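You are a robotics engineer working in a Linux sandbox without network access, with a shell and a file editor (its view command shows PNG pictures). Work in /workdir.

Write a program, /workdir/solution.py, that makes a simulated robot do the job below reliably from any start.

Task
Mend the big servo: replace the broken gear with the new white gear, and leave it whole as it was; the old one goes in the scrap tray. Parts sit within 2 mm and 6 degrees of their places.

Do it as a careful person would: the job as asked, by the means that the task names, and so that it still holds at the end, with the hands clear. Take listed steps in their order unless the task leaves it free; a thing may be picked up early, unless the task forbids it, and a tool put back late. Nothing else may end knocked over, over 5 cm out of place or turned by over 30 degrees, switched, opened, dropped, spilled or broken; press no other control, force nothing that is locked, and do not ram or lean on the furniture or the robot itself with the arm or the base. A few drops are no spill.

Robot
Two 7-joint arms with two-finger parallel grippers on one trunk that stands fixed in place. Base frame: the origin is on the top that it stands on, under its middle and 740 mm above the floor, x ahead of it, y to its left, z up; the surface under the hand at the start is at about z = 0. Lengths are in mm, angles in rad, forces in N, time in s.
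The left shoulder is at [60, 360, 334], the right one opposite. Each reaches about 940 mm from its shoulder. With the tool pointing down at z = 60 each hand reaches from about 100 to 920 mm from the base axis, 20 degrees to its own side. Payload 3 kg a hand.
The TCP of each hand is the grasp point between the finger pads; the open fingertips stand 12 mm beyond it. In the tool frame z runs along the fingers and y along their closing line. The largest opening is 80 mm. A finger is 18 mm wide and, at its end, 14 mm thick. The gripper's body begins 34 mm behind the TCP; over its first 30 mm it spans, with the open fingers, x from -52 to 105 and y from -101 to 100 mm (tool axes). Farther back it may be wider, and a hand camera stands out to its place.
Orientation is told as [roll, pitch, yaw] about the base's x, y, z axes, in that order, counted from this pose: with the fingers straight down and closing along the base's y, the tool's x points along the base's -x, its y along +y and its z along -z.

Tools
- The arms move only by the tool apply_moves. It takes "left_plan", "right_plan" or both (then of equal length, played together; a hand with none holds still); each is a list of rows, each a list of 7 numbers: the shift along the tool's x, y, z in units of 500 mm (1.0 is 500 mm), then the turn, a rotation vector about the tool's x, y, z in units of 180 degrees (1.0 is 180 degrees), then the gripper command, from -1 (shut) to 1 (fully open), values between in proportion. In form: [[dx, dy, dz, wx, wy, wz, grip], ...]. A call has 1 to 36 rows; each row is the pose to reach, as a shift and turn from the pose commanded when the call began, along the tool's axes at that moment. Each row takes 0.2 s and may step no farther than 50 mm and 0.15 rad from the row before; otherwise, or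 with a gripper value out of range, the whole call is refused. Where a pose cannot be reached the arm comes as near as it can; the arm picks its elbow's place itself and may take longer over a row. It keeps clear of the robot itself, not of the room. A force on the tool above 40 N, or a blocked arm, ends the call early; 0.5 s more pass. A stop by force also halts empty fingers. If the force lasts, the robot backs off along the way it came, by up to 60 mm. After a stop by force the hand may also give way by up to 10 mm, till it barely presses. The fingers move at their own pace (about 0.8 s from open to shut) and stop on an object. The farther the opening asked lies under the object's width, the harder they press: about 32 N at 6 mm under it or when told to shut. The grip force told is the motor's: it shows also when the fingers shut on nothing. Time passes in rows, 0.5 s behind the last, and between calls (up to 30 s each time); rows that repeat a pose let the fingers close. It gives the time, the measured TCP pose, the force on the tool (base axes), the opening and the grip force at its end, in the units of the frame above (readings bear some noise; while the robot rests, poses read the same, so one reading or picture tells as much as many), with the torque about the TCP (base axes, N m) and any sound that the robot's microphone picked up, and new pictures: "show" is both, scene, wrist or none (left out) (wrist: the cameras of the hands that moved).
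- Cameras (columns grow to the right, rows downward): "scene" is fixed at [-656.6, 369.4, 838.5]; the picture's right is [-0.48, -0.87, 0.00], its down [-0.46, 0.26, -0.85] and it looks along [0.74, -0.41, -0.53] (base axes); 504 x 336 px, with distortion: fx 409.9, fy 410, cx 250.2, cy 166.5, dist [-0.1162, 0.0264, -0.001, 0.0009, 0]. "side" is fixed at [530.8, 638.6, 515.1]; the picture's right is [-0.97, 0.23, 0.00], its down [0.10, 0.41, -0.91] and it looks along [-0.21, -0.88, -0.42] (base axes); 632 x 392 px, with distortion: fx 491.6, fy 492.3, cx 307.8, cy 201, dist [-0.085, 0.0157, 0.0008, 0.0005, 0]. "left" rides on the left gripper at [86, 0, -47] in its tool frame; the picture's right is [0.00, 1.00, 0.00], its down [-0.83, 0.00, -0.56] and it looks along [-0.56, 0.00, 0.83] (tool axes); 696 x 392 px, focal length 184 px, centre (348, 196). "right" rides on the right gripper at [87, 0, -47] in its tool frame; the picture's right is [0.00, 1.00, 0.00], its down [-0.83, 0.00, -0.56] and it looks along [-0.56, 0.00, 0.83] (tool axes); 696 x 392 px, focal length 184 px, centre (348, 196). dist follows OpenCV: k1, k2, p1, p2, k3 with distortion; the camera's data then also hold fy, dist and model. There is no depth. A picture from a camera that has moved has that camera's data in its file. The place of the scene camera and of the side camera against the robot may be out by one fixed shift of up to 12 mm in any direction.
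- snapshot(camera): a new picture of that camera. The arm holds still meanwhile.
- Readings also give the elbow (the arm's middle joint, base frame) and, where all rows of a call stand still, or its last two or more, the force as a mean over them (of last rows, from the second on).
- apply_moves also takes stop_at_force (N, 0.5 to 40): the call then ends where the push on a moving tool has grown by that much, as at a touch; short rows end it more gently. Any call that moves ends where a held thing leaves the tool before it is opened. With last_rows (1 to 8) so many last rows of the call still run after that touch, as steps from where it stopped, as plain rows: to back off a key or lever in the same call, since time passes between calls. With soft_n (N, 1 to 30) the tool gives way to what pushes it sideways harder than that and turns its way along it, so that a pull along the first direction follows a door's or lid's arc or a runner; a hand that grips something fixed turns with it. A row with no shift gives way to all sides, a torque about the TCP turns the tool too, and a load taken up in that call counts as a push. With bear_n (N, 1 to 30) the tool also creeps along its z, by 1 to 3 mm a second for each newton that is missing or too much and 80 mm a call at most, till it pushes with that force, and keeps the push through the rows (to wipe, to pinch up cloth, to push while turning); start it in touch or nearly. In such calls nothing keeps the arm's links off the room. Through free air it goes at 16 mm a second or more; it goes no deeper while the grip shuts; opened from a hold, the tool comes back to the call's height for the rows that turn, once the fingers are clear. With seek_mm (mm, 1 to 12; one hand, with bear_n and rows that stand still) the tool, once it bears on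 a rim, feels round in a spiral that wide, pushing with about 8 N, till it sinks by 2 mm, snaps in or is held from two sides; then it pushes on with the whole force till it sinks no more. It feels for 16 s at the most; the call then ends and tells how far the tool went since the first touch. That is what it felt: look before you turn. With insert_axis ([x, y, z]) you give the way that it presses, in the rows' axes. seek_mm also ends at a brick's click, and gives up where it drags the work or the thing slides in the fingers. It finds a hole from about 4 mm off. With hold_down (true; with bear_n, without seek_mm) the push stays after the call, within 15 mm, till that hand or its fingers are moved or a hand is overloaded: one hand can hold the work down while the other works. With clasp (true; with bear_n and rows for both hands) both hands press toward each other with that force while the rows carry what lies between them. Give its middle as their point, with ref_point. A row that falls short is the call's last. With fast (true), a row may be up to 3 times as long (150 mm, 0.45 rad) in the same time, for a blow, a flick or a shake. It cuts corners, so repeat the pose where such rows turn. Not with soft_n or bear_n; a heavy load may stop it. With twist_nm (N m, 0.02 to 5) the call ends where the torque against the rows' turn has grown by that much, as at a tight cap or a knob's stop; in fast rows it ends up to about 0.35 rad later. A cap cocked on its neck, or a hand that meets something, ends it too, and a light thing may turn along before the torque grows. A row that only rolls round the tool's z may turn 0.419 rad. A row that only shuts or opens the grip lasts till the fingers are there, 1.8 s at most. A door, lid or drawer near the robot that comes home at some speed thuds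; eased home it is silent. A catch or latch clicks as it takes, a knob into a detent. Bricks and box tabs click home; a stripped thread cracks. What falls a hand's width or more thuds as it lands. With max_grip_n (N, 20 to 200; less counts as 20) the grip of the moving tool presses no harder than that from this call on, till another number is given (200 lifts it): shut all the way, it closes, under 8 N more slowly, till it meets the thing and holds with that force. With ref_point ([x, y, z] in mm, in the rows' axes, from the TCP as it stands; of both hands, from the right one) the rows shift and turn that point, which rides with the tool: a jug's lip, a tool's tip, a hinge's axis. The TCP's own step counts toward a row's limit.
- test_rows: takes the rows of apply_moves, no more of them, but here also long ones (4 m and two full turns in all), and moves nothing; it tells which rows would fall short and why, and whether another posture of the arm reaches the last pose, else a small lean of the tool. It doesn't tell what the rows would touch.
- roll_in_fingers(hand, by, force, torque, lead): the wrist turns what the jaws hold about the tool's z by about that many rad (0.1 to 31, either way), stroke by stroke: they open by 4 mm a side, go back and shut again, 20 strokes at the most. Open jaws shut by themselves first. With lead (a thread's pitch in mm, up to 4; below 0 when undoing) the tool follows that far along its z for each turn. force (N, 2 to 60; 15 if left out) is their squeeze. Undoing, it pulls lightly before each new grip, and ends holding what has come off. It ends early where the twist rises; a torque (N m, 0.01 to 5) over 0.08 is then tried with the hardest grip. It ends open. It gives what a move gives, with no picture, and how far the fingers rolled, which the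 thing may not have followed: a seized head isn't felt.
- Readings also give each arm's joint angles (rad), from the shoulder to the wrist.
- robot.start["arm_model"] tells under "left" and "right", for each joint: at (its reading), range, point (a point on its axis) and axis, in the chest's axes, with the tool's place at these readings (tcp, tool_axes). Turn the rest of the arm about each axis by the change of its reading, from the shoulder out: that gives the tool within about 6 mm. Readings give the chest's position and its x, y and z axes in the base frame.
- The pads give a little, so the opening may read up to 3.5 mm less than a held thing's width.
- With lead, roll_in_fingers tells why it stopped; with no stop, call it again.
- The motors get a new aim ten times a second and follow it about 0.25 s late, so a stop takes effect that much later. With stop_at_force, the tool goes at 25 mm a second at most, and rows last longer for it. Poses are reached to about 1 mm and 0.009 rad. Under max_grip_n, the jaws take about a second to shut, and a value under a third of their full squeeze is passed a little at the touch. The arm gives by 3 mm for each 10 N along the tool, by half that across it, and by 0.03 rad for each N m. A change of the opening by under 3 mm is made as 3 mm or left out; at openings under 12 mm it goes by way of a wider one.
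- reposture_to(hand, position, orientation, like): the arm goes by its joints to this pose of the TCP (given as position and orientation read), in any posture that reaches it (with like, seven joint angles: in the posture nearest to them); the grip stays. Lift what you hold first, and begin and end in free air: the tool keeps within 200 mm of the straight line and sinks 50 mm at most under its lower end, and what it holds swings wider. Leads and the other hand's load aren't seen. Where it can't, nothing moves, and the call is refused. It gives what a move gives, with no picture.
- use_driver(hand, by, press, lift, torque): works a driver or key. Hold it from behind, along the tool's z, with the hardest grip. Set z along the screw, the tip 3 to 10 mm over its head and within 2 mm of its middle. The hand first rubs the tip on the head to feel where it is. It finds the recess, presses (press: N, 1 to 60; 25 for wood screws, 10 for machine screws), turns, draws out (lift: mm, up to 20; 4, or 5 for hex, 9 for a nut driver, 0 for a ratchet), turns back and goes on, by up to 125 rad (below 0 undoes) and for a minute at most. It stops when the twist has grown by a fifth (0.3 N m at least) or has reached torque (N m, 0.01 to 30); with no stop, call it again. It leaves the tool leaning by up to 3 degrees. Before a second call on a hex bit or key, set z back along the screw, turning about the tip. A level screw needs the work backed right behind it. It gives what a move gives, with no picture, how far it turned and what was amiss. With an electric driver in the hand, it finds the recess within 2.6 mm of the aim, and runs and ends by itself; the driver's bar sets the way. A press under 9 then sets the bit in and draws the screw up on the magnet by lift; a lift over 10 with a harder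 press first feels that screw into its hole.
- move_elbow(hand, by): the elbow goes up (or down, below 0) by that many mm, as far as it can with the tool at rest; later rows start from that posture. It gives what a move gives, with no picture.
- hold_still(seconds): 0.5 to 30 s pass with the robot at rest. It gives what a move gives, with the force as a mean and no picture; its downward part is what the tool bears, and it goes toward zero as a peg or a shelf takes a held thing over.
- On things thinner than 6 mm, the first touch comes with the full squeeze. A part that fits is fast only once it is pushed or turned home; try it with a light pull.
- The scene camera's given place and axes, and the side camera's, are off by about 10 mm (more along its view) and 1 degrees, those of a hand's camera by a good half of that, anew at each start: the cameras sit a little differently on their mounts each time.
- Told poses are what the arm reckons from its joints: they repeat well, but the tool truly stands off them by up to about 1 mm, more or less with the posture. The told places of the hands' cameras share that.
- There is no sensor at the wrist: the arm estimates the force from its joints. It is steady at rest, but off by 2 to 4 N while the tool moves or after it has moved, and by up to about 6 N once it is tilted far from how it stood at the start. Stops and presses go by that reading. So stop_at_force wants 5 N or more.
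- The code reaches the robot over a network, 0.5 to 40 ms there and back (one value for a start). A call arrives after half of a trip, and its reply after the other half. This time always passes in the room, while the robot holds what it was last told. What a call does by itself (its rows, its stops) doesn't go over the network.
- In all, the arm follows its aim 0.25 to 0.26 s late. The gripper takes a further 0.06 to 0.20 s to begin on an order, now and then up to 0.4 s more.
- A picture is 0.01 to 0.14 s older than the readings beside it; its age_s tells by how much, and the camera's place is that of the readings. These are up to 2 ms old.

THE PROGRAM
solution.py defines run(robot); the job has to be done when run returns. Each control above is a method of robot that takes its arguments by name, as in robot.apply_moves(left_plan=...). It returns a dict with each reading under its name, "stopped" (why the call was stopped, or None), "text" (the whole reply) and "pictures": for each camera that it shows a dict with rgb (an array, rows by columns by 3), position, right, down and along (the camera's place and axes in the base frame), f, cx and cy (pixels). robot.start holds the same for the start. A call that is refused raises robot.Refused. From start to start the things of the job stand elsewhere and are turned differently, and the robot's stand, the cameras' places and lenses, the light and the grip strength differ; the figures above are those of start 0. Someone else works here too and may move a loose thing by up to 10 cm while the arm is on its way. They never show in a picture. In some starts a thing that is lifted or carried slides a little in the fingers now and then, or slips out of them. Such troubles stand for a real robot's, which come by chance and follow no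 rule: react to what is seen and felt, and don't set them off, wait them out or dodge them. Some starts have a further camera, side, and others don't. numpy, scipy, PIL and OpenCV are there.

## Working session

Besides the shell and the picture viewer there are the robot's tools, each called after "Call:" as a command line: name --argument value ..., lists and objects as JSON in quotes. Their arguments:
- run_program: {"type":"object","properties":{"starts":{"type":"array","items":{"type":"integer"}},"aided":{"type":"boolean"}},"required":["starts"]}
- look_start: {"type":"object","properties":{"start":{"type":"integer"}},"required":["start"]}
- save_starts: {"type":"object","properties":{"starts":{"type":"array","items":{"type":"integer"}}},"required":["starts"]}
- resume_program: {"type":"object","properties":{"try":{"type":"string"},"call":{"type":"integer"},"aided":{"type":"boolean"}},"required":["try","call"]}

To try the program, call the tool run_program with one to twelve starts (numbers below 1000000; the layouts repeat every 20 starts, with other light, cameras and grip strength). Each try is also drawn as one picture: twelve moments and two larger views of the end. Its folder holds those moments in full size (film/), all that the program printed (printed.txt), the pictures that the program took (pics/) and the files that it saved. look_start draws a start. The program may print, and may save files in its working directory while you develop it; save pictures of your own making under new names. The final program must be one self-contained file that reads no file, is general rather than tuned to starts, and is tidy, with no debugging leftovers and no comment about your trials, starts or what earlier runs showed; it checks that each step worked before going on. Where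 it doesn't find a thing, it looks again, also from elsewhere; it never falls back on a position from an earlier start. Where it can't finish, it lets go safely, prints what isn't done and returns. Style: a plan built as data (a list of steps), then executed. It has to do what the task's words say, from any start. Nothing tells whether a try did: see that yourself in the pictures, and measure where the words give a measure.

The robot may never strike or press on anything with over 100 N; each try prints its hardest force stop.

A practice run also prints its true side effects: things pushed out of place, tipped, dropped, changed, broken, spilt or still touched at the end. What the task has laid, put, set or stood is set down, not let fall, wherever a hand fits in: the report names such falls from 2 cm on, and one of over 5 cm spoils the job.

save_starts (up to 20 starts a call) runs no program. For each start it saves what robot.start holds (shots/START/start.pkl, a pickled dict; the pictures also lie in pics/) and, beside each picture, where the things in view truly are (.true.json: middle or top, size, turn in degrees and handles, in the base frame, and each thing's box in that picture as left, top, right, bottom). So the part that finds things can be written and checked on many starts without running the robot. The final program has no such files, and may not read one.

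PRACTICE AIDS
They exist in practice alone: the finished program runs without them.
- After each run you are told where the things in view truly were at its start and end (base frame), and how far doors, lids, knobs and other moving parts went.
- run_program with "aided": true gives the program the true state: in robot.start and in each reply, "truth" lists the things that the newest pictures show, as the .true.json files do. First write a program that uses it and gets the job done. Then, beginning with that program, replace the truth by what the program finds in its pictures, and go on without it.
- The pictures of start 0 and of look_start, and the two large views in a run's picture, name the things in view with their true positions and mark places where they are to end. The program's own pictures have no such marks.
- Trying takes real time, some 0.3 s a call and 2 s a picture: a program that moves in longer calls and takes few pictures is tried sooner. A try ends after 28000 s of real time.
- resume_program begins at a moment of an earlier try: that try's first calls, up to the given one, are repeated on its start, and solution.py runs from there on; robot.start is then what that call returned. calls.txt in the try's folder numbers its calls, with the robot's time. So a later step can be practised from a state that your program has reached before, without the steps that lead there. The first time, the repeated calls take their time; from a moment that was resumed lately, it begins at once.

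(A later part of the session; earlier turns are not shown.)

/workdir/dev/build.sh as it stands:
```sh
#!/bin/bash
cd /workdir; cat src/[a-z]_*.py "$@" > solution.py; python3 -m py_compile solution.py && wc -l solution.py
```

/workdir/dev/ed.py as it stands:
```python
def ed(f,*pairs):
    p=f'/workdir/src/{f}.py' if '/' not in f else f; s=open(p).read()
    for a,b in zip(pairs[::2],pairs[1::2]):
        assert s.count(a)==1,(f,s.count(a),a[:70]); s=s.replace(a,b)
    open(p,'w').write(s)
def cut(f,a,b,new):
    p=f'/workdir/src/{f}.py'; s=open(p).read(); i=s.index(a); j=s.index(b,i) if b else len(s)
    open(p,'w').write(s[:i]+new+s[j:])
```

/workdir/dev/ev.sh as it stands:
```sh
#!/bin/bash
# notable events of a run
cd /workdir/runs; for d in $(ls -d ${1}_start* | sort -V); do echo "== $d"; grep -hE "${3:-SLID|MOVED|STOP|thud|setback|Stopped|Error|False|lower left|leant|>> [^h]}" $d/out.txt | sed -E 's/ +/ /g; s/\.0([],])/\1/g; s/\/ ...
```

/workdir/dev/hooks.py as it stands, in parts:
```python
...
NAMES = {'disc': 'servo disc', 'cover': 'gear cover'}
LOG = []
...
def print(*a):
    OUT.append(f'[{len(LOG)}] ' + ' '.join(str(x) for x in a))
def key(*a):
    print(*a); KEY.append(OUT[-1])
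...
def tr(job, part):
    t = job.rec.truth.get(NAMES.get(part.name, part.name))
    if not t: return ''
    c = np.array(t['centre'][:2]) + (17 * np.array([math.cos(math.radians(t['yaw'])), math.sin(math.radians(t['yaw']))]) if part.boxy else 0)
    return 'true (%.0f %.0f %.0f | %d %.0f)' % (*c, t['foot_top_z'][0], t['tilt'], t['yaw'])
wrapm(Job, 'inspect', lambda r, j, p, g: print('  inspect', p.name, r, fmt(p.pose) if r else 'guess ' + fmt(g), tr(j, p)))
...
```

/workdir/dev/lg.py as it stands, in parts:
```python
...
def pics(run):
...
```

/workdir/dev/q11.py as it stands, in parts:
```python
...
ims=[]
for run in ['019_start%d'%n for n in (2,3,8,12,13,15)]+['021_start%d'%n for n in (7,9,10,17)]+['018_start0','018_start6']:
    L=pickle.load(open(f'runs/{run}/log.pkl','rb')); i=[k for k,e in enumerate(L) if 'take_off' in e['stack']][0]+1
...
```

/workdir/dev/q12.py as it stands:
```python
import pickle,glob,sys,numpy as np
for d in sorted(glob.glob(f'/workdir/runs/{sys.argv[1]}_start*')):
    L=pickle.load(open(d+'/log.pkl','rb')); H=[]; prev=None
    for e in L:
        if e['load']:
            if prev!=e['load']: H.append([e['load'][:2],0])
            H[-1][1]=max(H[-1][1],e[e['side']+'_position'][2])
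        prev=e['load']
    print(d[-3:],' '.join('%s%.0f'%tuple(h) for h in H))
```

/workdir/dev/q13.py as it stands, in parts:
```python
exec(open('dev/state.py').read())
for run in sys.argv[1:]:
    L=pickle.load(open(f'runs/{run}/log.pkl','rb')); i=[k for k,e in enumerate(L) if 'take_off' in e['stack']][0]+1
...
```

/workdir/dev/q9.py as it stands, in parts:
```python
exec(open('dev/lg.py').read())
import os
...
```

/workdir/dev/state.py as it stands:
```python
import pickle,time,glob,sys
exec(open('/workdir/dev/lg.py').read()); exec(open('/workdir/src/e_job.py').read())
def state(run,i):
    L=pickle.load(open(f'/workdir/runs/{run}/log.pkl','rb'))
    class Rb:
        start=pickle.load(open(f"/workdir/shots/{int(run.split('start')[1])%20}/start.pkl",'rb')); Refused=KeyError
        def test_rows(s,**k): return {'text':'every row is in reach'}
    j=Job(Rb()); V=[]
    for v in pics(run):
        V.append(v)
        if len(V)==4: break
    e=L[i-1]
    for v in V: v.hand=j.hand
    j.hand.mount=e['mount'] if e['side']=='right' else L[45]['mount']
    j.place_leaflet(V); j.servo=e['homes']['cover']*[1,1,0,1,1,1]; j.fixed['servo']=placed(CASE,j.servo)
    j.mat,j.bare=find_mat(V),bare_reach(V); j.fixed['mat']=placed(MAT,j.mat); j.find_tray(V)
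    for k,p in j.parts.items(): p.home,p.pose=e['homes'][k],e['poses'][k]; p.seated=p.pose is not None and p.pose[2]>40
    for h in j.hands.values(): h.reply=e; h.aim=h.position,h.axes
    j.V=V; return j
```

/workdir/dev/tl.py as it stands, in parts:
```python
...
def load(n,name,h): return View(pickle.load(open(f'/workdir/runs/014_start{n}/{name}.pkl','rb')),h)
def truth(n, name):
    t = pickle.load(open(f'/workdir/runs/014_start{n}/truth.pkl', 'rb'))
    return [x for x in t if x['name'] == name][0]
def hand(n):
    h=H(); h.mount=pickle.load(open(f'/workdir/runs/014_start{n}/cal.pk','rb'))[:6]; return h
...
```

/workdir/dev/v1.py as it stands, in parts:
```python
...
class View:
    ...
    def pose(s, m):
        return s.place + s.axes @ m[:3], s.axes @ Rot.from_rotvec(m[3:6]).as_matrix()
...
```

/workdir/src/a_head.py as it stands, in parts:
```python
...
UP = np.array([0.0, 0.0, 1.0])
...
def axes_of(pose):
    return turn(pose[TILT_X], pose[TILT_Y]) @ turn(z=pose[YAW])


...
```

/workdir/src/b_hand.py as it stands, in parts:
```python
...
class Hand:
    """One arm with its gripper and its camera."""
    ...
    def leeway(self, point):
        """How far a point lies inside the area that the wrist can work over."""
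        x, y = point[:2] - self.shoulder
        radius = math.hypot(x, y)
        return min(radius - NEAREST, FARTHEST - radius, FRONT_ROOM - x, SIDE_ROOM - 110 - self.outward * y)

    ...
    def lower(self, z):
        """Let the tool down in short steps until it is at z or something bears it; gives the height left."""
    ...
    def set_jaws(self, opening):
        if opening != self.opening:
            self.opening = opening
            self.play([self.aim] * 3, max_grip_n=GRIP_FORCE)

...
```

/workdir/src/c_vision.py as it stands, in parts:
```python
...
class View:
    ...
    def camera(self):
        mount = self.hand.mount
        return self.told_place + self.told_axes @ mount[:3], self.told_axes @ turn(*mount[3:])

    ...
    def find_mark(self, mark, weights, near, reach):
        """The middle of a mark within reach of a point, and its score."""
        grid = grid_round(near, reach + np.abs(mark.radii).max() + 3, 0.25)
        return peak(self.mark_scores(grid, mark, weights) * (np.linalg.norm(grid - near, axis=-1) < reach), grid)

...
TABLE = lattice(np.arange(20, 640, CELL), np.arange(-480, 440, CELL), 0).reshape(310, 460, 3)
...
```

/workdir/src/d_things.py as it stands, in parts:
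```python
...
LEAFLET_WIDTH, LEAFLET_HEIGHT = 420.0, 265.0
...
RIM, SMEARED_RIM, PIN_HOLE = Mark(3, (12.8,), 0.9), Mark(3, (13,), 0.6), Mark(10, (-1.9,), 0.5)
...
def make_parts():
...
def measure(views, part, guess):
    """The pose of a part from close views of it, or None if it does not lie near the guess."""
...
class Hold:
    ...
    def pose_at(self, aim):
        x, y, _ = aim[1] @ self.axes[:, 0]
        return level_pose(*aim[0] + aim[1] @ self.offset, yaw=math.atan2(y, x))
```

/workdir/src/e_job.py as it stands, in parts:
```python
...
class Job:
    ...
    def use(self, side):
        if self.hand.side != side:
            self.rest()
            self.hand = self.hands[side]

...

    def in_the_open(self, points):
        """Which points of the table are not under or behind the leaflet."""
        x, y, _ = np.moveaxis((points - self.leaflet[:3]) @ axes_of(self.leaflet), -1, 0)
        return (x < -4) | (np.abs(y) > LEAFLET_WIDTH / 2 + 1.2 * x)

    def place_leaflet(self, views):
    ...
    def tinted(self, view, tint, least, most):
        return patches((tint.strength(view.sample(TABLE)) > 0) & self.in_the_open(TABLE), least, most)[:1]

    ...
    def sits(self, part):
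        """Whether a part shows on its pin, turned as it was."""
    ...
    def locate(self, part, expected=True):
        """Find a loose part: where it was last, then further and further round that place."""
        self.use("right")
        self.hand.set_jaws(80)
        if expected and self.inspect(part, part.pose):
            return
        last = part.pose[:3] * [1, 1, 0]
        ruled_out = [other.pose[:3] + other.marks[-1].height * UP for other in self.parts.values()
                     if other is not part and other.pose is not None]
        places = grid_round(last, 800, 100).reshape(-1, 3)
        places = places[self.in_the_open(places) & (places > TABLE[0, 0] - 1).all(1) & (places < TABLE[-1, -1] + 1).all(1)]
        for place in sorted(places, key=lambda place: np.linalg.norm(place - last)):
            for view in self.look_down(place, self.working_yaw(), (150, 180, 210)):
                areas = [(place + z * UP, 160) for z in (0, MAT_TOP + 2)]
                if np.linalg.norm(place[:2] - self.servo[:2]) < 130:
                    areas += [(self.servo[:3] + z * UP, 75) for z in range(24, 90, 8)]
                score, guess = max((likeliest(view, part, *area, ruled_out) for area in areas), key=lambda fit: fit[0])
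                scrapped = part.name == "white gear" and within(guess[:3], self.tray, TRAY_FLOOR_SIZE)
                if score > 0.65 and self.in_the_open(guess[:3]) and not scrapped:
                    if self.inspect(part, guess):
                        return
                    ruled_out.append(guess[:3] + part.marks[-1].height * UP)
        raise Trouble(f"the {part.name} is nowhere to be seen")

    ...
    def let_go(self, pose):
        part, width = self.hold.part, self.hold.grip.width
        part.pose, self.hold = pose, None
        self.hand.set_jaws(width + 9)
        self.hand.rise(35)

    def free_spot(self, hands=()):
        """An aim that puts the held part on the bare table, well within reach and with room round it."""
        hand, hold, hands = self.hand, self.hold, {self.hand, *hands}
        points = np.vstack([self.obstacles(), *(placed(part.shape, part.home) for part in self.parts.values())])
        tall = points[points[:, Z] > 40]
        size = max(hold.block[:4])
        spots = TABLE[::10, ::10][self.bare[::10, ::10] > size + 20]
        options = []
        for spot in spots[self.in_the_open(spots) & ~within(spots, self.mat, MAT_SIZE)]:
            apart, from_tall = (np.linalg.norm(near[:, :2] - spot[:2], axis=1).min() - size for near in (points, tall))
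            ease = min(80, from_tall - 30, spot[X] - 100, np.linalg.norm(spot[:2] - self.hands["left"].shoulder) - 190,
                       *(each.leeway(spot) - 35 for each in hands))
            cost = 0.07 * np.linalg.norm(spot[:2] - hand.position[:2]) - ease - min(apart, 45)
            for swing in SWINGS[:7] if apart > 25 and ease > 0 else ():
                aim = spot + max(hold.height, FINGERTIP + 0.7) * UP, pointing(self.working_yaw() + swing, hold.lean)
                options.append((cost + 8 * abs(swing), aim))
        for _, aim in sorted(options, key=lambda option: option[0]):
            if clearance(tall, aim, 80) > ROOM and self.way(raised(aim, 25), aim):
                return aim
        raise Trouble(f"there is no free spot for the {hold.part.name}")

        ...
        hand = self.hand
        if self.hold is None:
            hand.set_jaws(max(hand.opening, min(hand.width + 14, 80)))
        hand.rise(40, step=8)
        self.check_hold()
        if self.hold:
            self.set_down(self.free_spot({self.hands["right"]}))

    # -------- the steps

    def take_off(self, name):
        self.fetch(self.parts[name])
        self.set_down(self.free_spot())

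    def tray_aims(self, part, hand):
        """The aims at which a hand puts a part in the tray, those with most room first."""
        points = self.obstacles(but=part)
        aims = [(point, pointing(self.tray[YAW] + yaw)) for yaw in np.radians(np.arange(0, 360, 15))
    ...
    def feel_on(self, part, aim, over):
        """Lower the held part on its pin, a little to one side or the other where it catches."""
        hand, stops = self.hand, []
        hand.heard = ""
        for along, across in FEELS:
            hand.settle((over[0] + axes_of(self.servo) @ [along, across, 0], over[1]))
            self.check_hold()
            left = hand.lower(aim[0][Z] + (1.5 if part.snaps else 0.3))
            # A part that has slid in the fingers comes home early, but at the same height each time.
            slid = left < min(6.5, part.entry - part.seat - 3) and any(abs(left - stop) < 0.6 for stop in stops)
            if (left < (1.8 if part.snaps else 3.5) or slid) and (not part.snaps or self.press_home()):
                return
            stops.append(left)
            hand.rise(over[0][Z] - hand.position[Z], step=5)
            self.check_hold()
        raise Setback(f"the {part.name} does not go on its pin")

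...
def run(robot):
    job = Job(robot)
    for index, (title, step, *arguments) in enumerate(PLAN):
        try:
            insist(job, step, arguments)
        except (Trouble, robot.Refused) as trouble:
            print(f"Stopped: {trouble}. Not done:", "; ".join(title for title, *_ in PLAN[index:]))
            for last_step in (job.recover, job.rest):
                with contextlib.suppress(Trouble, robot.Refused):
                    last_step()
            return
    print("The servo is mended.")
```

View /workdir/v/a.png

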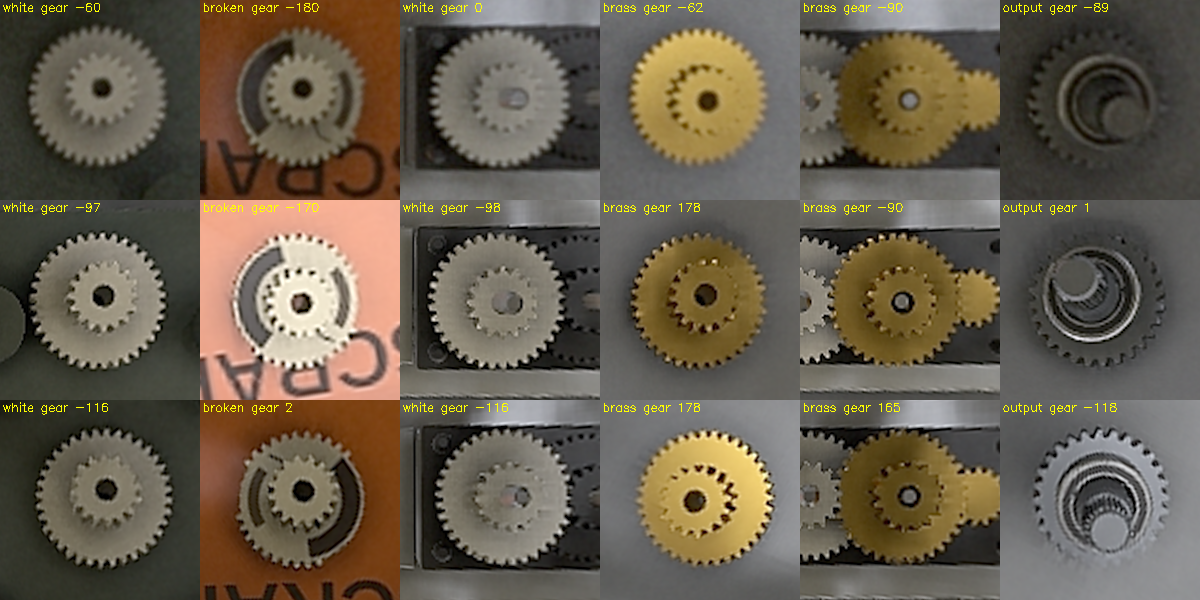

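```bash
cd /workdir; python3 - <<'E'
exec(open('dev/ed.py').read())
ed('e_job',
'''            ease = min(80, from_tall - 30, spot[X] - 100, np.linalg.norm(spot[:2] - self.hands["left"].shoulder) - 190,
                       *(each.leeway(spot) - 35 for each in hands))
''','''            leeway = min(each.leeway(spot) for each in hands)
            from_left_arm = np.linalg.norm(spot[:2] - self.hands["left"].shoulder)
            ease = min(80, from_tall - 30, leeway - 35, spot[X] - 100, from_left_arm - 190)
''',
'if apart > 25 and ease > 0 else ():','if apart > 25 and from_tall > 30 and leeway > 20 else ():',
'''    def in_the_open(self, points):
        """Which points of the table are not under or behind the leaflet."""
        x, y, _ = np.moveaxis((points - self.leaflet[:3]) @ axes_of(self.leaflet), -1, 0)
        return (x < -4) | (np.abs(y) > LEAFLET_WIDTH / 2 + 1.2 * x)
''','''    def in_the_open(self, points, shadow=0.0):
        """Which points of the table are not behind the leaflet, nor in a shadow that widens behind it."""
        x, y, _ = np.moveaxis((points - self.leaflet[:3]) @ axes_of(self.leaflet), -1, 0)
        return (x < -4) | (np.abs(y) > LEAFLET_WIDTH / 2 + shadow * x)
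''',
'& self.in_the_open(TABLE), least','& self.in_the_open(TABLE, 1.2), least',
'spots[self.in_the_open(spots) &','spots[self.in_the_open(spots, 1.2) &')
ed('/workdir/dev/q11.py',"for run in ['019_start%d'%n for n in (2,3,8,12,13,15)]+['021_start%d'%n for n in (7,9,10,17)]+['018_start0','018_start6']:","for run in sys.argv[1:]:")
E
python3 dev/q11.py 026_start116 026_start118 026_start109 026_start117 026_start134 025_start110
```

```text
(no output)
```

View /workdir/v/a.png

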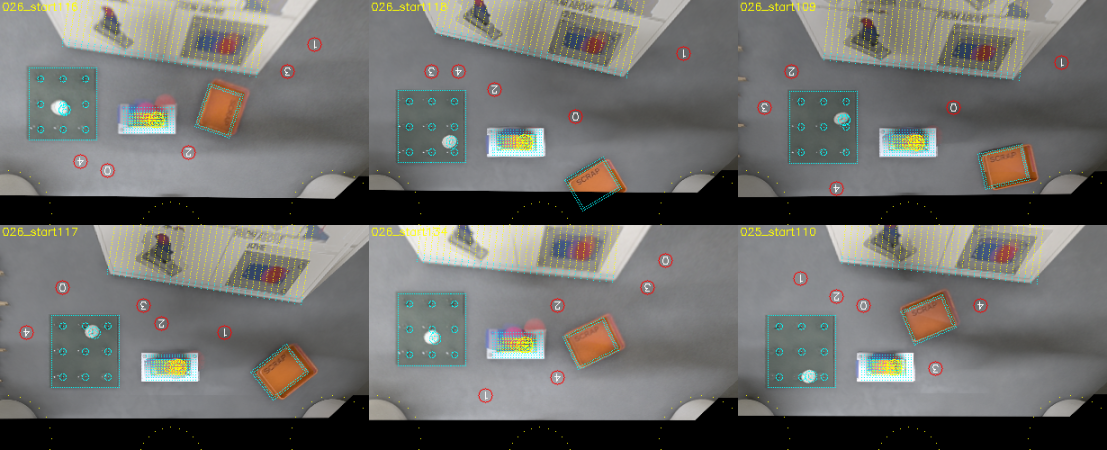

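```bash
cd /workdir; python3 - <<'E'
exec(open('dev/ed.py').read())
ed('e_job',
'if (left < (1.8 if part.snaps else 3.5) or slid) and','if (left < 3.5 or slid) and',
'''    # -------- the steps
''','''    def unload(self):
        """Where no free spot was found: let what is held down on whatever lies under it."""
        if self.hold:
            self.hand.lower(self.hold.height)
            self.let_go(self.hold.pose_at(self.hand.aim))

    # -------- the steps
''',
'(job.recover, job.rest)','(job.recover, job.unload, job.rest)')
E
python3 - <<'E'
import pickle,numpy as np
L=pickle.load(open('/workdir/runs/026_start134/log.pkl','rb'))
for i in range(160,176):
    e=L[i]; t=[t for t in e.get('truth') or [] if t['name']=='brass gear' and 'centre' in t]
    print(i+1,e['right_position'],e['right_gripper_width'],e['load'],'/'.join(e['stack'][-4:]),t and t[0]['centre'])
E
grep -A14 "take_off brass" runs/026_start134/out.txt | cut -c1-150
```

```text
161 [253.0, 52.7, 78.0] 22.2 None lower/rise/move/play []
162 [253.0, 52.7, 75.7] 22.2 None lower/rise/move/play []
163 [253.0, 52.7, 74.8] 22.2 None lower/rise/move/play []
164 [253.2, 52.7, 74.8] 10.5 None fetch/take/set_jaws/play []
165 [253.3, 52.6, 78.4] 10.5 brass gear take/rise/move/play []
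166 [253.1, 52.3, 98.1] 10.5 brass gear take/rise/move/play []
167 [352.4, -256.5, 42.5] 10.5 brass gear set_down/go/travel/play []
168 [480.0, -300.4, 42.1] 10.5 brass gear set_down/go/travel/play []
169 [480.2, -300.3, 26.7] 3.6 brass gear take_off/set_down/move/play []
170 [480.1, -300.3, 26.5] 17.7 None recover/set_jaws/play []
171 [480.5, -300.4, 65.8] 17.7 None recover/rise/move/play []
172 [480.6, -300.4, 65.8] 79.5 None fetch/locate/set_jaws/play []
173 [523.0, -346.2, 57.5] 79.5 None look_down/go/travel/play []
174 [529.1, -352.8, 57.4] 79.5 None look_down/go/travel/play []
175 [529.1, -352.8, 57.4] 79.5 None locate/inspect/look_down/look [480.0, -300.0, 5.0]
176 [549.1, -316.2, 57.5] 79.5 None look_down/go/travel/play [480.0, -300.0, 5.0]
[149] take_off brass gear
[166]   took brass gear right w 10.5 [ 0.3 -0.  17.3]
[169] setback: the brass gear slipped from the fingers
[177]   inspect brass gear True (480.5 -300.4 1.1 | 0 0 90.4) true (480 -300 0 | 0 -86)
[195]   took brass gear right w 10.2 [ 0.   0.  17.7]
[204]   let go (480.2 -300.8 1.0 | 0 0 89.9)
[204] scrap broken gear
[207]    elbow [39.7, -322.0, 658.1] off [ 0.02  0.   -0.01  0.   -0.01 -0.    0.01] [-0.1  0.3 -0.2] dt 1.2 dev 1.0
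[208]    elbow [46.0, -343.0, 660.1] off [ 0.  0. -0. -0. -0. -0.  0.] [-0. -0.  0.] dt 1.0 dev 1.0
[209]    elbow [52.2, -358.8, 661.0] off [-0.03  0.    0.04 -0.    0.01 -0.   -0.01] [-0.   0.2  0.1] dt 1.1 dev 1.0
[213]   tray True 2 (256.5 -114.1 0.0 | 0 0 115.7)
[226]   took broken gear right w 10.5 [-0.3 -0.  16.8]
[234]   let go (256.9 -114.1 4.9 | 0 0 25.8)
[239]   tray True 2 (256.5 -114.2 0.0 | 0 0 115.7)
[243]   inspect broken gear True (256.4 -113.8 3.5 | 0 0 25.8) true (256 -114 4 | 0 -155)
```

```bash
cd /workdir; dev/build.sh dev/hooks.py
```

```text
1333 solution.py
```

Call:
run_program --starts '[116,118,136,138,140,142,149,150,153,156,157,158]' --aided true

```text
start 116: the program ran to its end; ended at 613 s after 601 calls; force stops 0; side effects: none; picture: runs/027_start116/film.png
truly, at the start (base frame, mm): white gear middle [273.0, 236.0, 16.0], turned -88.0 degrees; gear cover middle [253.0, 50.0, 63.0], turned -90.0 degrees; servo disc middle [253.0, 33.0, 84.0], turned -90.0 degrees; scrap tray top [275.0, -108.0, 4.0], turned 162.0 degrees; servo leaflet middle [477.0, 5.0, 133.0], turned -98.0 degrees; number six rib middle [487.0, 483.0, 18.0], turned -180.0 degrees; number three rib middle [454.0, 476.0, 18.0], turned 180.0 degrees; number eight rib middle [421.0, 487.0, 18.0], turned -180.0 degrees; number one rib middle [388.0, 471.0, 18.0], turned 180.0 degrees; number five rib middle [355.0, 480.0, 18.0], turned -180.0 degrees
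truly, at the end (base frame, mm): white gear middle [253.0, 33.0, 58.0], turned -53.0 degrees; gear cover middle [253.0, 50.0, 63.0], turned -90.0 degrees; servo disc middle [253.0, 33.0, 84.0], turned -90.0 degrees; broken gear middle [274.0, -109.0, 9.0], turned -156.0 degrees; scrap tray top [275.0, -108.0, 4.0], turned 162.0 degrees
calls 477 cpu 10 setbacks 0 | [477] The servo is mended.

start 118: the program ran to its end; ended at 593 s after 577 calls; force stops 0; side effects: none; picture: runs/027_start118/film.png
truly, at the start (base frame, mm): white gear middle [204.0, 194.0, 11.0], turned -99.0 degrees; gear cover middle [203.0, 50.0, 63.0], turned -90.0 degrees; servo disc middle [203.0, 33.0, 84.0], turned -90.0 degrees; scrap tray top [108.0, -119.0, 4.0], turned -59.0 degrees; servo leaflet middle [488.0, -1.0, 133.0], turned -103.0 degrees; number six rib middle [437.0, 483.0, 18.0], turned -180.0 degrees; number three rib middle [404.0, 476.0, 18.0], turned 180.0 degrees; number one rib middle [338.0, 471.0, 18.0], turned 180.0 degrees; number five rib middle [305.0, 480.0, 18.0], turned -180.0 degrees
truly, at the end (base frame, mm): white gear middle [203.0, 33.0, 58.0], turned -39.0 degrees; gear cover middle [203.0, 50.0, 63.0], turned -90.0 degrees; servo disc middle [203.0, 33.0, 84.0], turned -90.0 degrees; broken gear middle [107.0, -118.0, 9.0], turned 166.0 degrees; scrap tray top [108.0, -119.0, 4.0], turned -59.0 degrees
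calls 459 cpu 11 setbacks 1 | [459] The servo is mended.

start 136: the program ran to its end; ended at 493 s after 440 calls; force stops 0; side effects: none; picture: runs/027_start136/film.png
truly, at the start (base frame, mm): white gear middle [273.0, 236.0, 16.0], turned -88.0 degrees; gear cover middle [253.0, 50.0, 63.0], turned -90.0 degrees; servo disc middle [253.0, 33.0, 84.0], turned -90.0 degrees; scrap tray top [275.0, -108.0, 4.0], turned 162.0 degrees; servo leaflet middle [477.0, 6.0, 133.0], turned -98.0 degrees; number three rib middle [454.0, 476.0, 18.0], turned -180.0 degrees; number six rib middle [487.0, 483.0, 18.0], turned -180.0 degrees; number one rib middle [388.0, 472.0, 18.0], turned -180.0 degrees; number eight rib middle [421.0, 487.0, 18.0], turned -180.0 degrees; number five rib middle [355.0, 481.0, 18.0], turned -180.0 degrees
truly, at the end (base frame, mm): white gear middle [273.0, 236.0, 16.0], turned -88.0 degrees; brass gear middle [253.0, 52.0, 63.0], turned -90.0 degrees; output gear middle [253.0, 33.0, 74.0], turned -84.0 degrees; ball bearing middle [253.0, 33.0, 70.0], turned -84.0 degrees; gear cover middle [400.0, -321.0, 15.0], turned -90.0 degrees; servo disc middle [139.0, 140.0, 5.0], turned -61.0 degrees; broken gear middle [253.0, 33.0, 58.0], turned -85.0 degrees
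calls 269 cpu 30 setbacks 1 | ut gear is nowhere to be seen. Not done: take the output gear off; take the brass gear off; put the broken gear in the tray; put the white gear on; put the brass gear back; put the output gear back; put the cover back; put the disc back; see that the broken gear is still in the tray; clear the hands

start 138: the program ran to its end; ended at 548 s after 542 calls; force stops 0; side effects: none; picture: runs/027_start138/film.png
truly, at the start (base frame, mm): white gear middle [204.0, 194.0, 11.0], turned -99.0 degrees; gear cover middle [203.0, 50.0, 63.0], turned -90.0 degrees; servo disc middle [203.0, 33.0, 84.0], turned -90.0 degrees; scrap tray top [108.0, -119.0, 4.0], turned -59.0 degrees; servo leaflet middle [488.0, -1.0, 133.0], turned -103.0 degrees; number six rib middle [437.0, 483.0, 18.0], turned -180.0 degrees; number three rib middle [404.0, 476.0, 18.0], turned 180.0 degrees; number eight rib middle [371.0, 487.0, 18.0], turned -180.0 degrees; number one rib middle [338.0, 471.0, 18.0], turned 180.0 degrees
truly, at the end (base frame, mm): white gear middle [203.0, 33.0, 58.0], turned -44.0 degrees; gear cover middle [203.0, 50.0, 63.0], turned -90.0 degrees; servo disc middle [203.0, 33.0, 84.0], turned -90.0 degrees; broken gear middle [108.0, -119.0, 9.0], turned 168.0 degrees; scrap tray top [108.0, -119.0, 4.0], turned -59.0 degrees
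calls 435 cpu 10 setbacks 0 | [435] The servo is mended.

start 140: the program ran to its end; ended at 531 s after 547 calls; force stops 0; side effects: none; picture: runs/027_start140/film.png
truly, at the start (base frame, mm): white gear middle [265.0, 83.0, 11.0], turned -77.0 degrees; gear cover middle [253.0, -50.0, 63.0], turned -90.0 degrees; servo disc middle [253.0, -67.0, 84.0], turned -90.0 degrees; scrap tray top [108.0, -111.0, 4.0], turned 113.0 degrees; servo leaflet middle [563.0, -43.0, 133.0], turned -73.0 degrees; number six rib middle [487.0, 383.0, 18.0], turned -180.0 degrees; number three rib middle [454.0, 376.0, 18.0], turned 180.0 degrees
truly, at the end (base frame, mm): white gear middle [253.0, -67.0, 58.0], turned -25.0 degrees; gear cover middle [253.0, -50.0, 63.0], turned -90.0 degrees; servo disc middle [253.0, -67.0, 84.0], turned -91.0 degrees; broken gear middle [109.0, -112.0, 9.0], turned 157.0 degrees; scrap tray top [108.0, -111.0, 4.0], turned 113.0 degrees; number six rib middle [487.0, 383.0, 18.0], turned -180.0 degrees; number three rib middle [454.0, 376.0, 18.0], turned 180.0 degrees
calls 436 cpu 9 setbacks 0 | [436] The servo is mended.

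start 142: the program ran to its end; ended at 578 s after 600 calls; force stops 0; side effects: none; picture: runs/027_start142/film.png
truly, at the start (base frame, mm): white gear middle [196.0, 133.0, 16.0], turned -105.0 degrees; gear cover middle [203.0, 0.0, 63.0], turned -90.0 degrees; servo disc middle [203.0, -17.0, 84.0], turned -90.0 degrees; scrap tray top [296.0, 29.0, 4.0], turned -60.0 degrees; servo leaflet middle [520.0, -20.0, 133.0], turned -75.0 degrees; scrap tray middle [296.0, 29.0, 10.0], turned -60.0 degrees
truly, at the end (base frame, mm): white gear middle [203.0, -17.0, 58.0], turned -111.0 degrees; gear cover middle [203.0, 0.0, 63.0], turned -90.0 degrees; servo disc middle [203.0, -17.0, 84.0], turned -86.0 degrees; broken gear middle [302.0, 32.0, 9.0], turned 30.0 degrees; scrap tray top [296.0, 29.0, 4.0], turned -60.0 degrees
calls 478 cpu 10 setbacks 0 | [478] The servo is mended.

start 149: the program ran to its end; ended at 593 s after 583 calls; force stops 0; side effects: none; picture: runs/027_start149/film.png
truly, at the start (base frame, mm): white gear middle [255.0, 143.0, 15.0], turned -65.0 degrees; gear cover middle [203.0, 0.0, 63.0], turned -90.0 degrees; servo disc middle [203.0, -17.0, 84.0], turned -90.0 degrees; scrap tray top [148.0, -212.0, 4.0], turned -78.0 degrees; servo leaflet middle [460.0, -32.0, 133.0], turned -96.0 degrees
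truly, at the end (base frame, mm): white gear middle [203.0, -17.0, 58.0], turned -65.0 degrees; gear cover middle [203.0, 0.0, 63.0], turned -90.0 degrees; servo disc middle [203.0, -17.0, 84.0], turned -91.0 degrees; broken gear middle [148.0, -211.0, 9.0], turned -136.0 degrees; scrap tray top [148.0, -212.0, 4.0], turned -78.0 degrees
calls 466 cpu 10 setbacks 0 | [466] The servo is mended.

start 150: the program ran to its end; ended at 517 s after 519 calls; force stops 0; side effects: none; picture: runs/027_start150/film.png
truly, at the start (base frame, mm): white gear middle [183.0, 217.0, 11.0], turned -105.0 degrees; gear cover middle [203.0, 50.0, 63.0], turned -90.0 degrees; servo disc middle [203.0, 33.0, 84.0], turned -90.0 degrees; scrap tray top [310.0, -43.0, 4.0], turned -68.0 degrees; servo leaflet middle [507.0, -69.0, 133.0], turned -96.0 degrees; scrap tray middle [310.0, -43.0, 10.0], turned -68.0 degrees; number six rib middle [437.0, 483.0, 18.0], turned -180.0 degrees; number three rib middle [404.0, 476.0, 18.0], turned 180.0 degrees; number eight rib middle [371.0, 487.0, 18.0], turned -180.0 degrees; number one rib middle [338.0, 471.0, 18.0], turned 180.0 degrees
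truly, at the end (base frame, mm): white gear middle [203.0, 33.0, 58.0], turned -106.0 degrees; gear cover middle [203.0, 50.0, 63.0], turned -90.0 degrees; servo disc middle [203.0, 33.0, 84.0], turned -92.0 degrees; broken gear middle [317.0, -39.0, 9.0], turned -158.0 degrees; scrap tray top [310.0, -43.0, 4.0], turned -68.0 degrees
calls 416 cpu 8 setbacks 0 | [416] The servo is mended.

start 153: the program ran to its end; ended at 633 s after 621 calls; force stops 0; side effects: none; picture: runs/027_start153/film.png
truly, at the start (base frame, mm): white gear middle [233.0, 222.0, 15.0], turned -77.0 degrees; gear cover middle [253.0, 50.0, 63.0], turned -90.0 degrees; servo disc middle [253.0, 33.0, 84.0], turned -90.0 degrees; scrap tray top [188.0, -119.0, 4.0], turned -80.0 degrees; servo leaflet middle [534.0, 105.0, 133.0], turned -105.0 degrees; number six rib middle [487.0, 483.0, 18.0], turned -180.0 degrees; number three rib middle [454.0, 476.0, 18.0], turned 180.0 degrees; number eight rib middle [421.0, 487.0, 18.0], turned -180.0 degrees; number one rib middle [388.0, 471.0, 18.0], turned 180.0 degrees; number five rib middle [355.0, 480.0, 18.0], turned -180.0 degrees; number nine rib middle [322.0, 489.0, 18.0], turned -180.0 degrees; number two rib middle [289.0, 474.0, 18.0], turned -180.0 degrees
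truly, at the end (base frame, mm): white gear middle [253.0, 33.0, 58.0], turned -79.0 degrees; gear cover middle [253.0, 50.0, 63.0], turned -90.0 degrees; servo disc middle [253.0, 33.0, 84.0], turned -90.0 degrees; broken gear middle [187.0, -121.0, 9.0], turned 11.0 degrees; scrap tray top [188.0, -119.0, 4.0], turned -80.0 degrees; servo leaflet middle [534.0, 105.0, 133.0], turned -105.0 degrees
calls 493 cpu 11 setbacks 1 | [493] The servo is mended.

start 156: the program ran to its end; ended at 580 s after 571 calls; force stops 0; side effects: none; picture: runs/027_start156/film.png
truly, at the start (base frame, mm): white gear middle [273.0, 236.0, 16.0], turned -88.0 degrees; gear cover middle [253.0, 50.0, 63.0], turned -90.0 degrees; servo disc middle [253.0, 33.0, 84.0], turned -90.0 degrees; scrap tray top [275.0, -108.0, 4.0], turned 162.0 degrees; number six rib middle [487.0, 483.0, 18.0], turned -180.0 degrees; number three rib middle [454.0, 476.0, 18.0], turned 180.0 degrees; number eight rib middle [421.0, 487.0, 18.0], turned -180.0 degrees; servo leaflet middle [477.0, 5.0, 133.0], turned -98.0 degrees; number one rib middle [388.0, 471.0, 18.0], turned 180.0 degrees; number five rib middle [355.0, 480.0, 18.0], turned -180.0 degrees; number nine rib middle [322.0, 489.0, 18.0], turned -180.0 degrees; number two rib middle [289.0, 474.0, 18.0], turned -180.0 degrees
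truly, at the end (base frame, mm): white gear middle [253.0, 33.0, 58.0], turned -63.0 degrees; gear cover middle [253.0, 50.0, 63.0], turned -90.0 degrees; servo disc middle [253.0, 33.0, 84.0], turned -90.0 degrees; broken gear middle [274.0, -108.0, 9.0], turned -154.0 degrees; scrap tray top [275.0, -108.0, 4.0], turned 162.0 degrees
calls 451 cpu 10 setbacks 0 | [451] The servo is mended.

start 157: the program ran to its end; ended at 565 s after 555 calls; force stops 0; side effects: none; picture: runs/027_start157/film.png
truly, at the start (base frame, mm): white gear middle [280.0, 169.0, 11.0], turned -78.0 degrees; gear cover middle [203.0, 0.0, 63.0], turned -90.0 degrees; servo disc middle [203.0, -17.0, 84.0], turned -90.0 degrees; scrap tray top [192.0, -244.0, 4.0], turned -52.0 degrees; servo leaflet middle [471.0, -92.0, 133.0], turned -99.0 degrees; scrap tray middle [192.0, -244.0, 10.0], turned -52.0 degrees
truly, at the end (base frame, mm): white gear middle [203.0, -17.0, 58.0], turned -63.0 degrees; gear cover middle [203.0, 0.0, 63.0], turned -90.0 degrees; servo disc middle [203.0, -17.0, 84.0], turned -91.0 degrees; broken gear middle [192.0, -244.0, 9.0], turned -142.0 degrees; scrap tray top [192.0, -244.0, 4.0], turned -52.0 degrees
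calls 447 cpu 9 setbacks 0 | [447] The servo is mended.

start 158: the program ran to its end; ended at 546 s after 528 calls; force stops 0; side effects: none; picture: runs/027_start158/film.png
truly, at the start (base frame, mm): white gear middle [204.0, 195.0, 11.0], turned -99.0 degrees; gear cover middle [203.0, 50.0, 63.0], turned -90.0 degrees; servo disc middle [203.0, 33.0, 84.0], turned -90.0 degrees; scrap tray top [108.0, -119.0, 4.0], turned -59.0 degrees; servo leaflet middle [488.0, -1.0, 133.0], turned -103.0 degrees; number six rib middle [437.0, 483.0, 18.0], turned -180.0 degrees; number three rib middle [404.0, 476.0, 18.0], turned -180.0 degrees; number eight rib middle [371.0, 487.0, 18.0], turned -180.0 degrees; number one rib middle [338.0, 472.0, 18.0], turned -180.0 degrees; number nine rib middle [272.0, 490.0, 18.0], turned -180.0 degrees; number two rib middle [239.0, 474.0, 18.0], turned -180.0 degrees
truly, at the end (base frame, mm): white gear middle [203.0, 33.0, 58.0], turned -39.0 degrees; gear cover middle [203.0, 50.0, 63.0], turned -90.0 degrees; servo disc middle [203.0, 33.0, 84.0], turned -91.0 degrees; broken gear middle [110.0, -119.0, 9.0], turned 166.0 degrees; scrap tray top [108.0, -119.0, 4.0], turned -59.0 degrees
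calls 425 cpu 9 setbacks 0 | [425] The servo is mended.
```

```bash
cd /workdir; dev/ev.sh 027 10 "MOVED|STOP|thud|setback|Stopped|Error|False|leant|>> [^h]"; python3 dev/q12.py 027 | grep -E "[a-z](1[4-9]|[2-9][0-9])[0-9]"
```

```text
== 027_start116
== 027_start118
[256] STOP stopped in row 10 (right hand): the held thing left the tool [246, 115, 71.7] put_on
[256] setback: the brass gear slipped from the fingers
[263] inspect brass gear False guess (246.1 115.2 0.0 | 0 0 61.0) true (267 144 0 | 0 -139)
== 027_start136
[104] STOP stopped in row 3 (right hand): the held thing left the tool [252.8, 32.7, 105.5] take_off/fetch/take
[104] setback: the output gear slipped from the fingers
[111] inspect output gear False guess (252.8 32.9 0.0 | 0 0 90.3) true (253 33 62 | 0 -90)
[266] Stopped: the output gear is nowhere to be seen. Not done: take the output gear off; take the brass gear off; put the broken gear in the tray; put the white gear on;
== 027_start138
== 027_start140
[92] MOVED servo disc [381, -139, 5] -> [407, -60, 5] tilt 0 tcp [252.9, -68.3, 121.9] take_off/fetch/take
[375] inspect disc False guess (379.9 -139.9 0.4 | 0 0 90.1) true (407 -60 0 | 0 -90)
== 027_start142
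[98] MOVED servo disc [340, -101, 5] -> [404, -125, 5] tilt 0 tcp [202.2, -17, 122.1] take_off/fetch/take
[412] inspect disc False guess (339.9 -100.2 1.0 | 0 0 90.1) true (404 -125 0 | 0 -89)
== 027_start149
[41] inspect white gear False guess (255.7 143.5 0.0 | 0 0 90.2) true (255 143 5 | 22 -65)
== 027_start150
== 027_start153
[270] MOVED brass gear [360, -160, 5] -> [418, -157, 5] tilt 0 tcp [325.3, -148.6, 66.9] put_on/fetch/take
[288] setback: the fingers missed the brass gear
[295] inspect brass gear False guess (360.5 -160.4 0.9 | 0 0 90.0) true (418 -157 0 | 0 -84)
== 027_start156
== 027_start157
[145] MOVED gear cover [281, -120, 15] -> [299, -23, 15] tilt 0 tcp [233.2, -220, 89.4] scrap/in_tray/look_down
[322] inspect cover False guess (263.5 -119.8 -0.1 | 0 0 -1.1) true (282 -22 0 | 0 178)
== 027_start158
149 di110 co161 ou106 br98 br97 wh47 wh103 br102 ou111 co130 di114
153 di110 co120 ou104 br98 br98 wh45 wh102 br143 ou111 co126 di116
```

```bash
cd /workdir; cat > dev/q14.py <<'E'
exec(open('dev/lg.py').read())
P=make_parts(); order=['white gear','brass gear','output gear','cover','disc']; R={}
for d in sorted(glob.glob('runs/02[567]_start*'))[::2]:
  for v in pics(d[5:]):
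    if 'sits' not in v.stack: continue
    cur=[n for n in order if v.e['poses'][n] is not None and v.e['poses'][n][2]>40][-1]; i=order.index(cur)
    for n in order[i:i+2]:
        p=P[n]; m=p.marks[0]; mid=v.e['homes'][n][:3]+m.height*UP
        pt,s=v.find_mark(m,p.weights,mid,6); R.setdefault((n,n==cur),[]).append((s,np.linalg.norm(pt-mid)))
for k,r in R.items(): print(k,' '.join('%.2f/%.1f'%x for x in sorted(r)))
E
python3 dev/q14.py
```

```text
('white gear', True) 0.92/0.3 0.95/0.4 0.95/1.0 0.96/0.6 0.96/0.5 0.96/0.5 0.97/0.7 0.97/0.2 0.97/0.2 0.97/0.3 0.98/0.2 0.98/0.5 0.98/0.5 0.98/0.5 0.99/0.2 0.99/0.3 1.00/0.5
('brass gear', False) 0.00/30.3 0.00/30.3 0.00/30.3 0.00/30.3 0.00/30.3 0.00/30.3 0.00/30.3 0.00/30.3 0.01/5.9 0.01/3.7 0.02/5.8 0.03/5.9 0.07/5.0 0.07/3.2 0.07/5.9 0.09/5.5 0.12/6.0
('brass gear', True) 0.47/0.7 0.50/0.6 0.50/0.6 0.52/0.7 0.52/0.3 0.54/0.6 0.56/0.7 0.59/0.9 0.61/1.0 0.63/1.2 0.64/0.7 0.66/0.5 0.66/0.9 0.67/0.9 0.70/0.7 0.70/0.3 0.76/0.1
('output gear', False) 0.16/5.1 0.19/5.9 0.19/2.0 0.20/0.8 0.20/5.9 0.20/0.6 0.21/2.0 0.22/1.2 0.23/0.3 0.23/0.4 0.23/1.5 0.23/1.7 0.24/0.9 0.24/4.8 0.25/0.5 0.28/1.1 0.28/0.8
('output gear', True) 0.97/0.3 0.99/0.1 1.02/0.3 1.02/0.5 1.03/0.3 1.05/0.6 1.13/0.2 1.17/0.3 1.18/0.5 1.22/0.1 1.25/0.4 1.25/0.7 1.26/0.5 1.28/0.5 1.29/0.6 1.29/0.4 1.31/0.0
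('cover', False) 0.05/3.7 0.10/2.3 0.12/2.6 0.20/3.0 0.22/2.4 0.24/2.7 0.26/2.7 0.27/2.5 0.31/5.8 0.31/3.2 0.33/2.2 0.33/2.8 0.35/2.4 0.37/2.9 0.39/2.6 0.42/2.2 0.44/2.5
('cover', True) 1.01/0.4 1.02/0.8 1.03/0.4 1.03/0.9 1.03/0.4 1.03/0.4 1.03/0.6 1.03/0.3 1.03/0.4 1.03/0.4 1.03/0.6 1.04/0.2 1.04/0.6 1.04/0.6 1.04/0.6 1.04/0.6 1.05/0.1
('disc', False) 0.02/2.8 0.04/5.7 0.06/5.8 0.07/5.6 0.09/0.1 0.09/5.8 0.11/3.2 0.11/5.7 0.12/4.6 0.12/5.8 0.12/3.2 0.16/5.6 0.19/5.6 0.20/2.4 0.21/5.1 0.21/5.6 0.22/2.6
('disc', True) 0.96/0.6 0.97/0.6 0.97/0.7 0.98/0.8 0.98/0.7 0.98/0.8 0.98/0.6 0.98/0.6 0.98/1.0 0.98/0.6 0.98/0.9 0.99/0.6 0.99/0.6 0.99/0.2 0.99/0.8 0.99/0.8 0.99/0.4 1.00/1.1 1.00/0.5
```

```bash
cd /workdir; cat > dev/q15.py <<'E'
exec(open('dev/lg.py').read())
import dataclasses
P=make_parts(); p0=P['brass gear']; S=[];I=[]
for d in sorted(glob.glob('runs/02[567]_start*')):
  last=None
  for v in pics(d[5:]):
    po=v.e['poses']; t=v.truth.get('brass gear')
    if 'sits' in v.stack and po['output gear'][2]<40 and po['white gear'][2]>40: S.append((v,po['brass gear'][2]>40))
    if 'inspect' in v.stack and t and t['foot_top_z'][0]<10 and np.linalg.norm(po['brass gear'][:2]-t['centre'][:2])<4 and np.linalg.norm(v.camera()[0][:2]-t['centre'][:2])<45:
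        if last and v.i-last.i<=3: I.append((last,v))
        last=v
print(len(S),len(I))
for w in ([1,.3,-.3],[1,.3,-.6],[1,.3,-.9],[1,.3,-1.2]):
    p=dataclasses.replace(p0,weights=np.array(w))
    r=np.array([(on,)+(lambda pt,s:(s,np.linalg.norm(pt-mid)))(*v.find_mark(RIM,p.weights,mid,6)) for v,on in S for mid in [v.e['homes']['brass gear'][:3]+3*UP]])
    on=r[:,0]>0; m=[measure(V,p,V[0].e['poses']['brass gear']) for V in I]
    e=np.array([a[:3]-V[0].e['poses']['brass gear'][:3] for a,V in zip(m,I) if a is not None])
    sc=np.array([[v.find_mark(k,p.weights,v.e['poses']['brass gear'][:3]+k.height*UP,4)[1] for k in p.marks] for V in I for v in V])
    print(w,'on min %.2f off %.1f | absent max %.2f'%(r[on,1].min(),r[on,2].max(),r[~on,1].max()),'| inspect',len(e),e.std(0).round(2),sc.min(0).round(2),'tilted',sum(a[3:5].any() for a in m if a is not None))
E
python3 dev/q15.py
```

```text
66 38
[1, 0.3, -0.3] on min 0.47 off 1.2 | absent max 0.18 | inspect 38 [0.43 0.26 0.61] [0.86 1.03] tilted 0
[1, 0.3, -0.6] on min 0.62 off 1.1 | absent max 0.16 | inspect 38 [0.43 0.26 0.61] [0.92 0.95] tilted 0
[1, 0.3, -0.9] on min 0.73 off 1.0 | absent max 0.13 | inspect 38 [0.44 0.37 1.06] [0.85 0.56] tilted 1
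[1, 0.3, -1.2] on min 0.78 off 0.9 | absent max 0.22 | inspect 37 [0.43 0.26 0.62] [0.5  0.78] tilted 0
```

```bash
cd /workdir; python3 - <<'E'
exec(open('dev/ed.py').read())
ed('d_things','[1, 0.3, -0.3]','[1, 0.3, -0.6]')
ed('e_job',
'''        """Find a loose part: where it was last, then further and further round that place."""
        self.use("right")
        self.hand.set_jaws(80)
        if expected''','''        """Find a loose part: back on its pin, where it was last, then further and further round that place."""
        self.use("right")
        self.hand.set_jaws(80)
        if np.linalg.norm(part.pose[:2] - part.home[:2]) < 15 and self.sits(part):
            part.pose, part.seated = part.home, True
            return
        if expected''')
E
cat > dev/drops.py <<'E'

# ======== practice: let parts fall at random moments ========
import random
_play = Hand.play
RND = []
def play(self, aims, **limits):
    job = self.robot.job
    if not RND: RND.append(random.Random(int(self.robot.start['pictures']['right']['rgb'].sum())))
    if job.hold and self is job.hand and len(aims) > 3:
        for k in range(len(aims)):
            if RND[0].random() < DROP_P:
                name = NAMES.get(job.hold.part.name, job.hold.part.name)
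                if k: _play(self, aims[:k])
                self.opening = job.hold.grip.width + 7; at = self.position
                _play(self, (aims[k:k + 2] + [aims[-1]])[:2]); self.opening = 0
                _play(self, [self.aim] * 3)
                key('   DROP', name, at, '/'.join(LOG[-1]['stack'][:3]))
                return False
    return _play(self, aims, **limits)
Hand.play = play
DROP_P = 1 / 90
E
dev/build.sh dev/hooks.py dev/drops.py
```

```text
1357 solution.py
```

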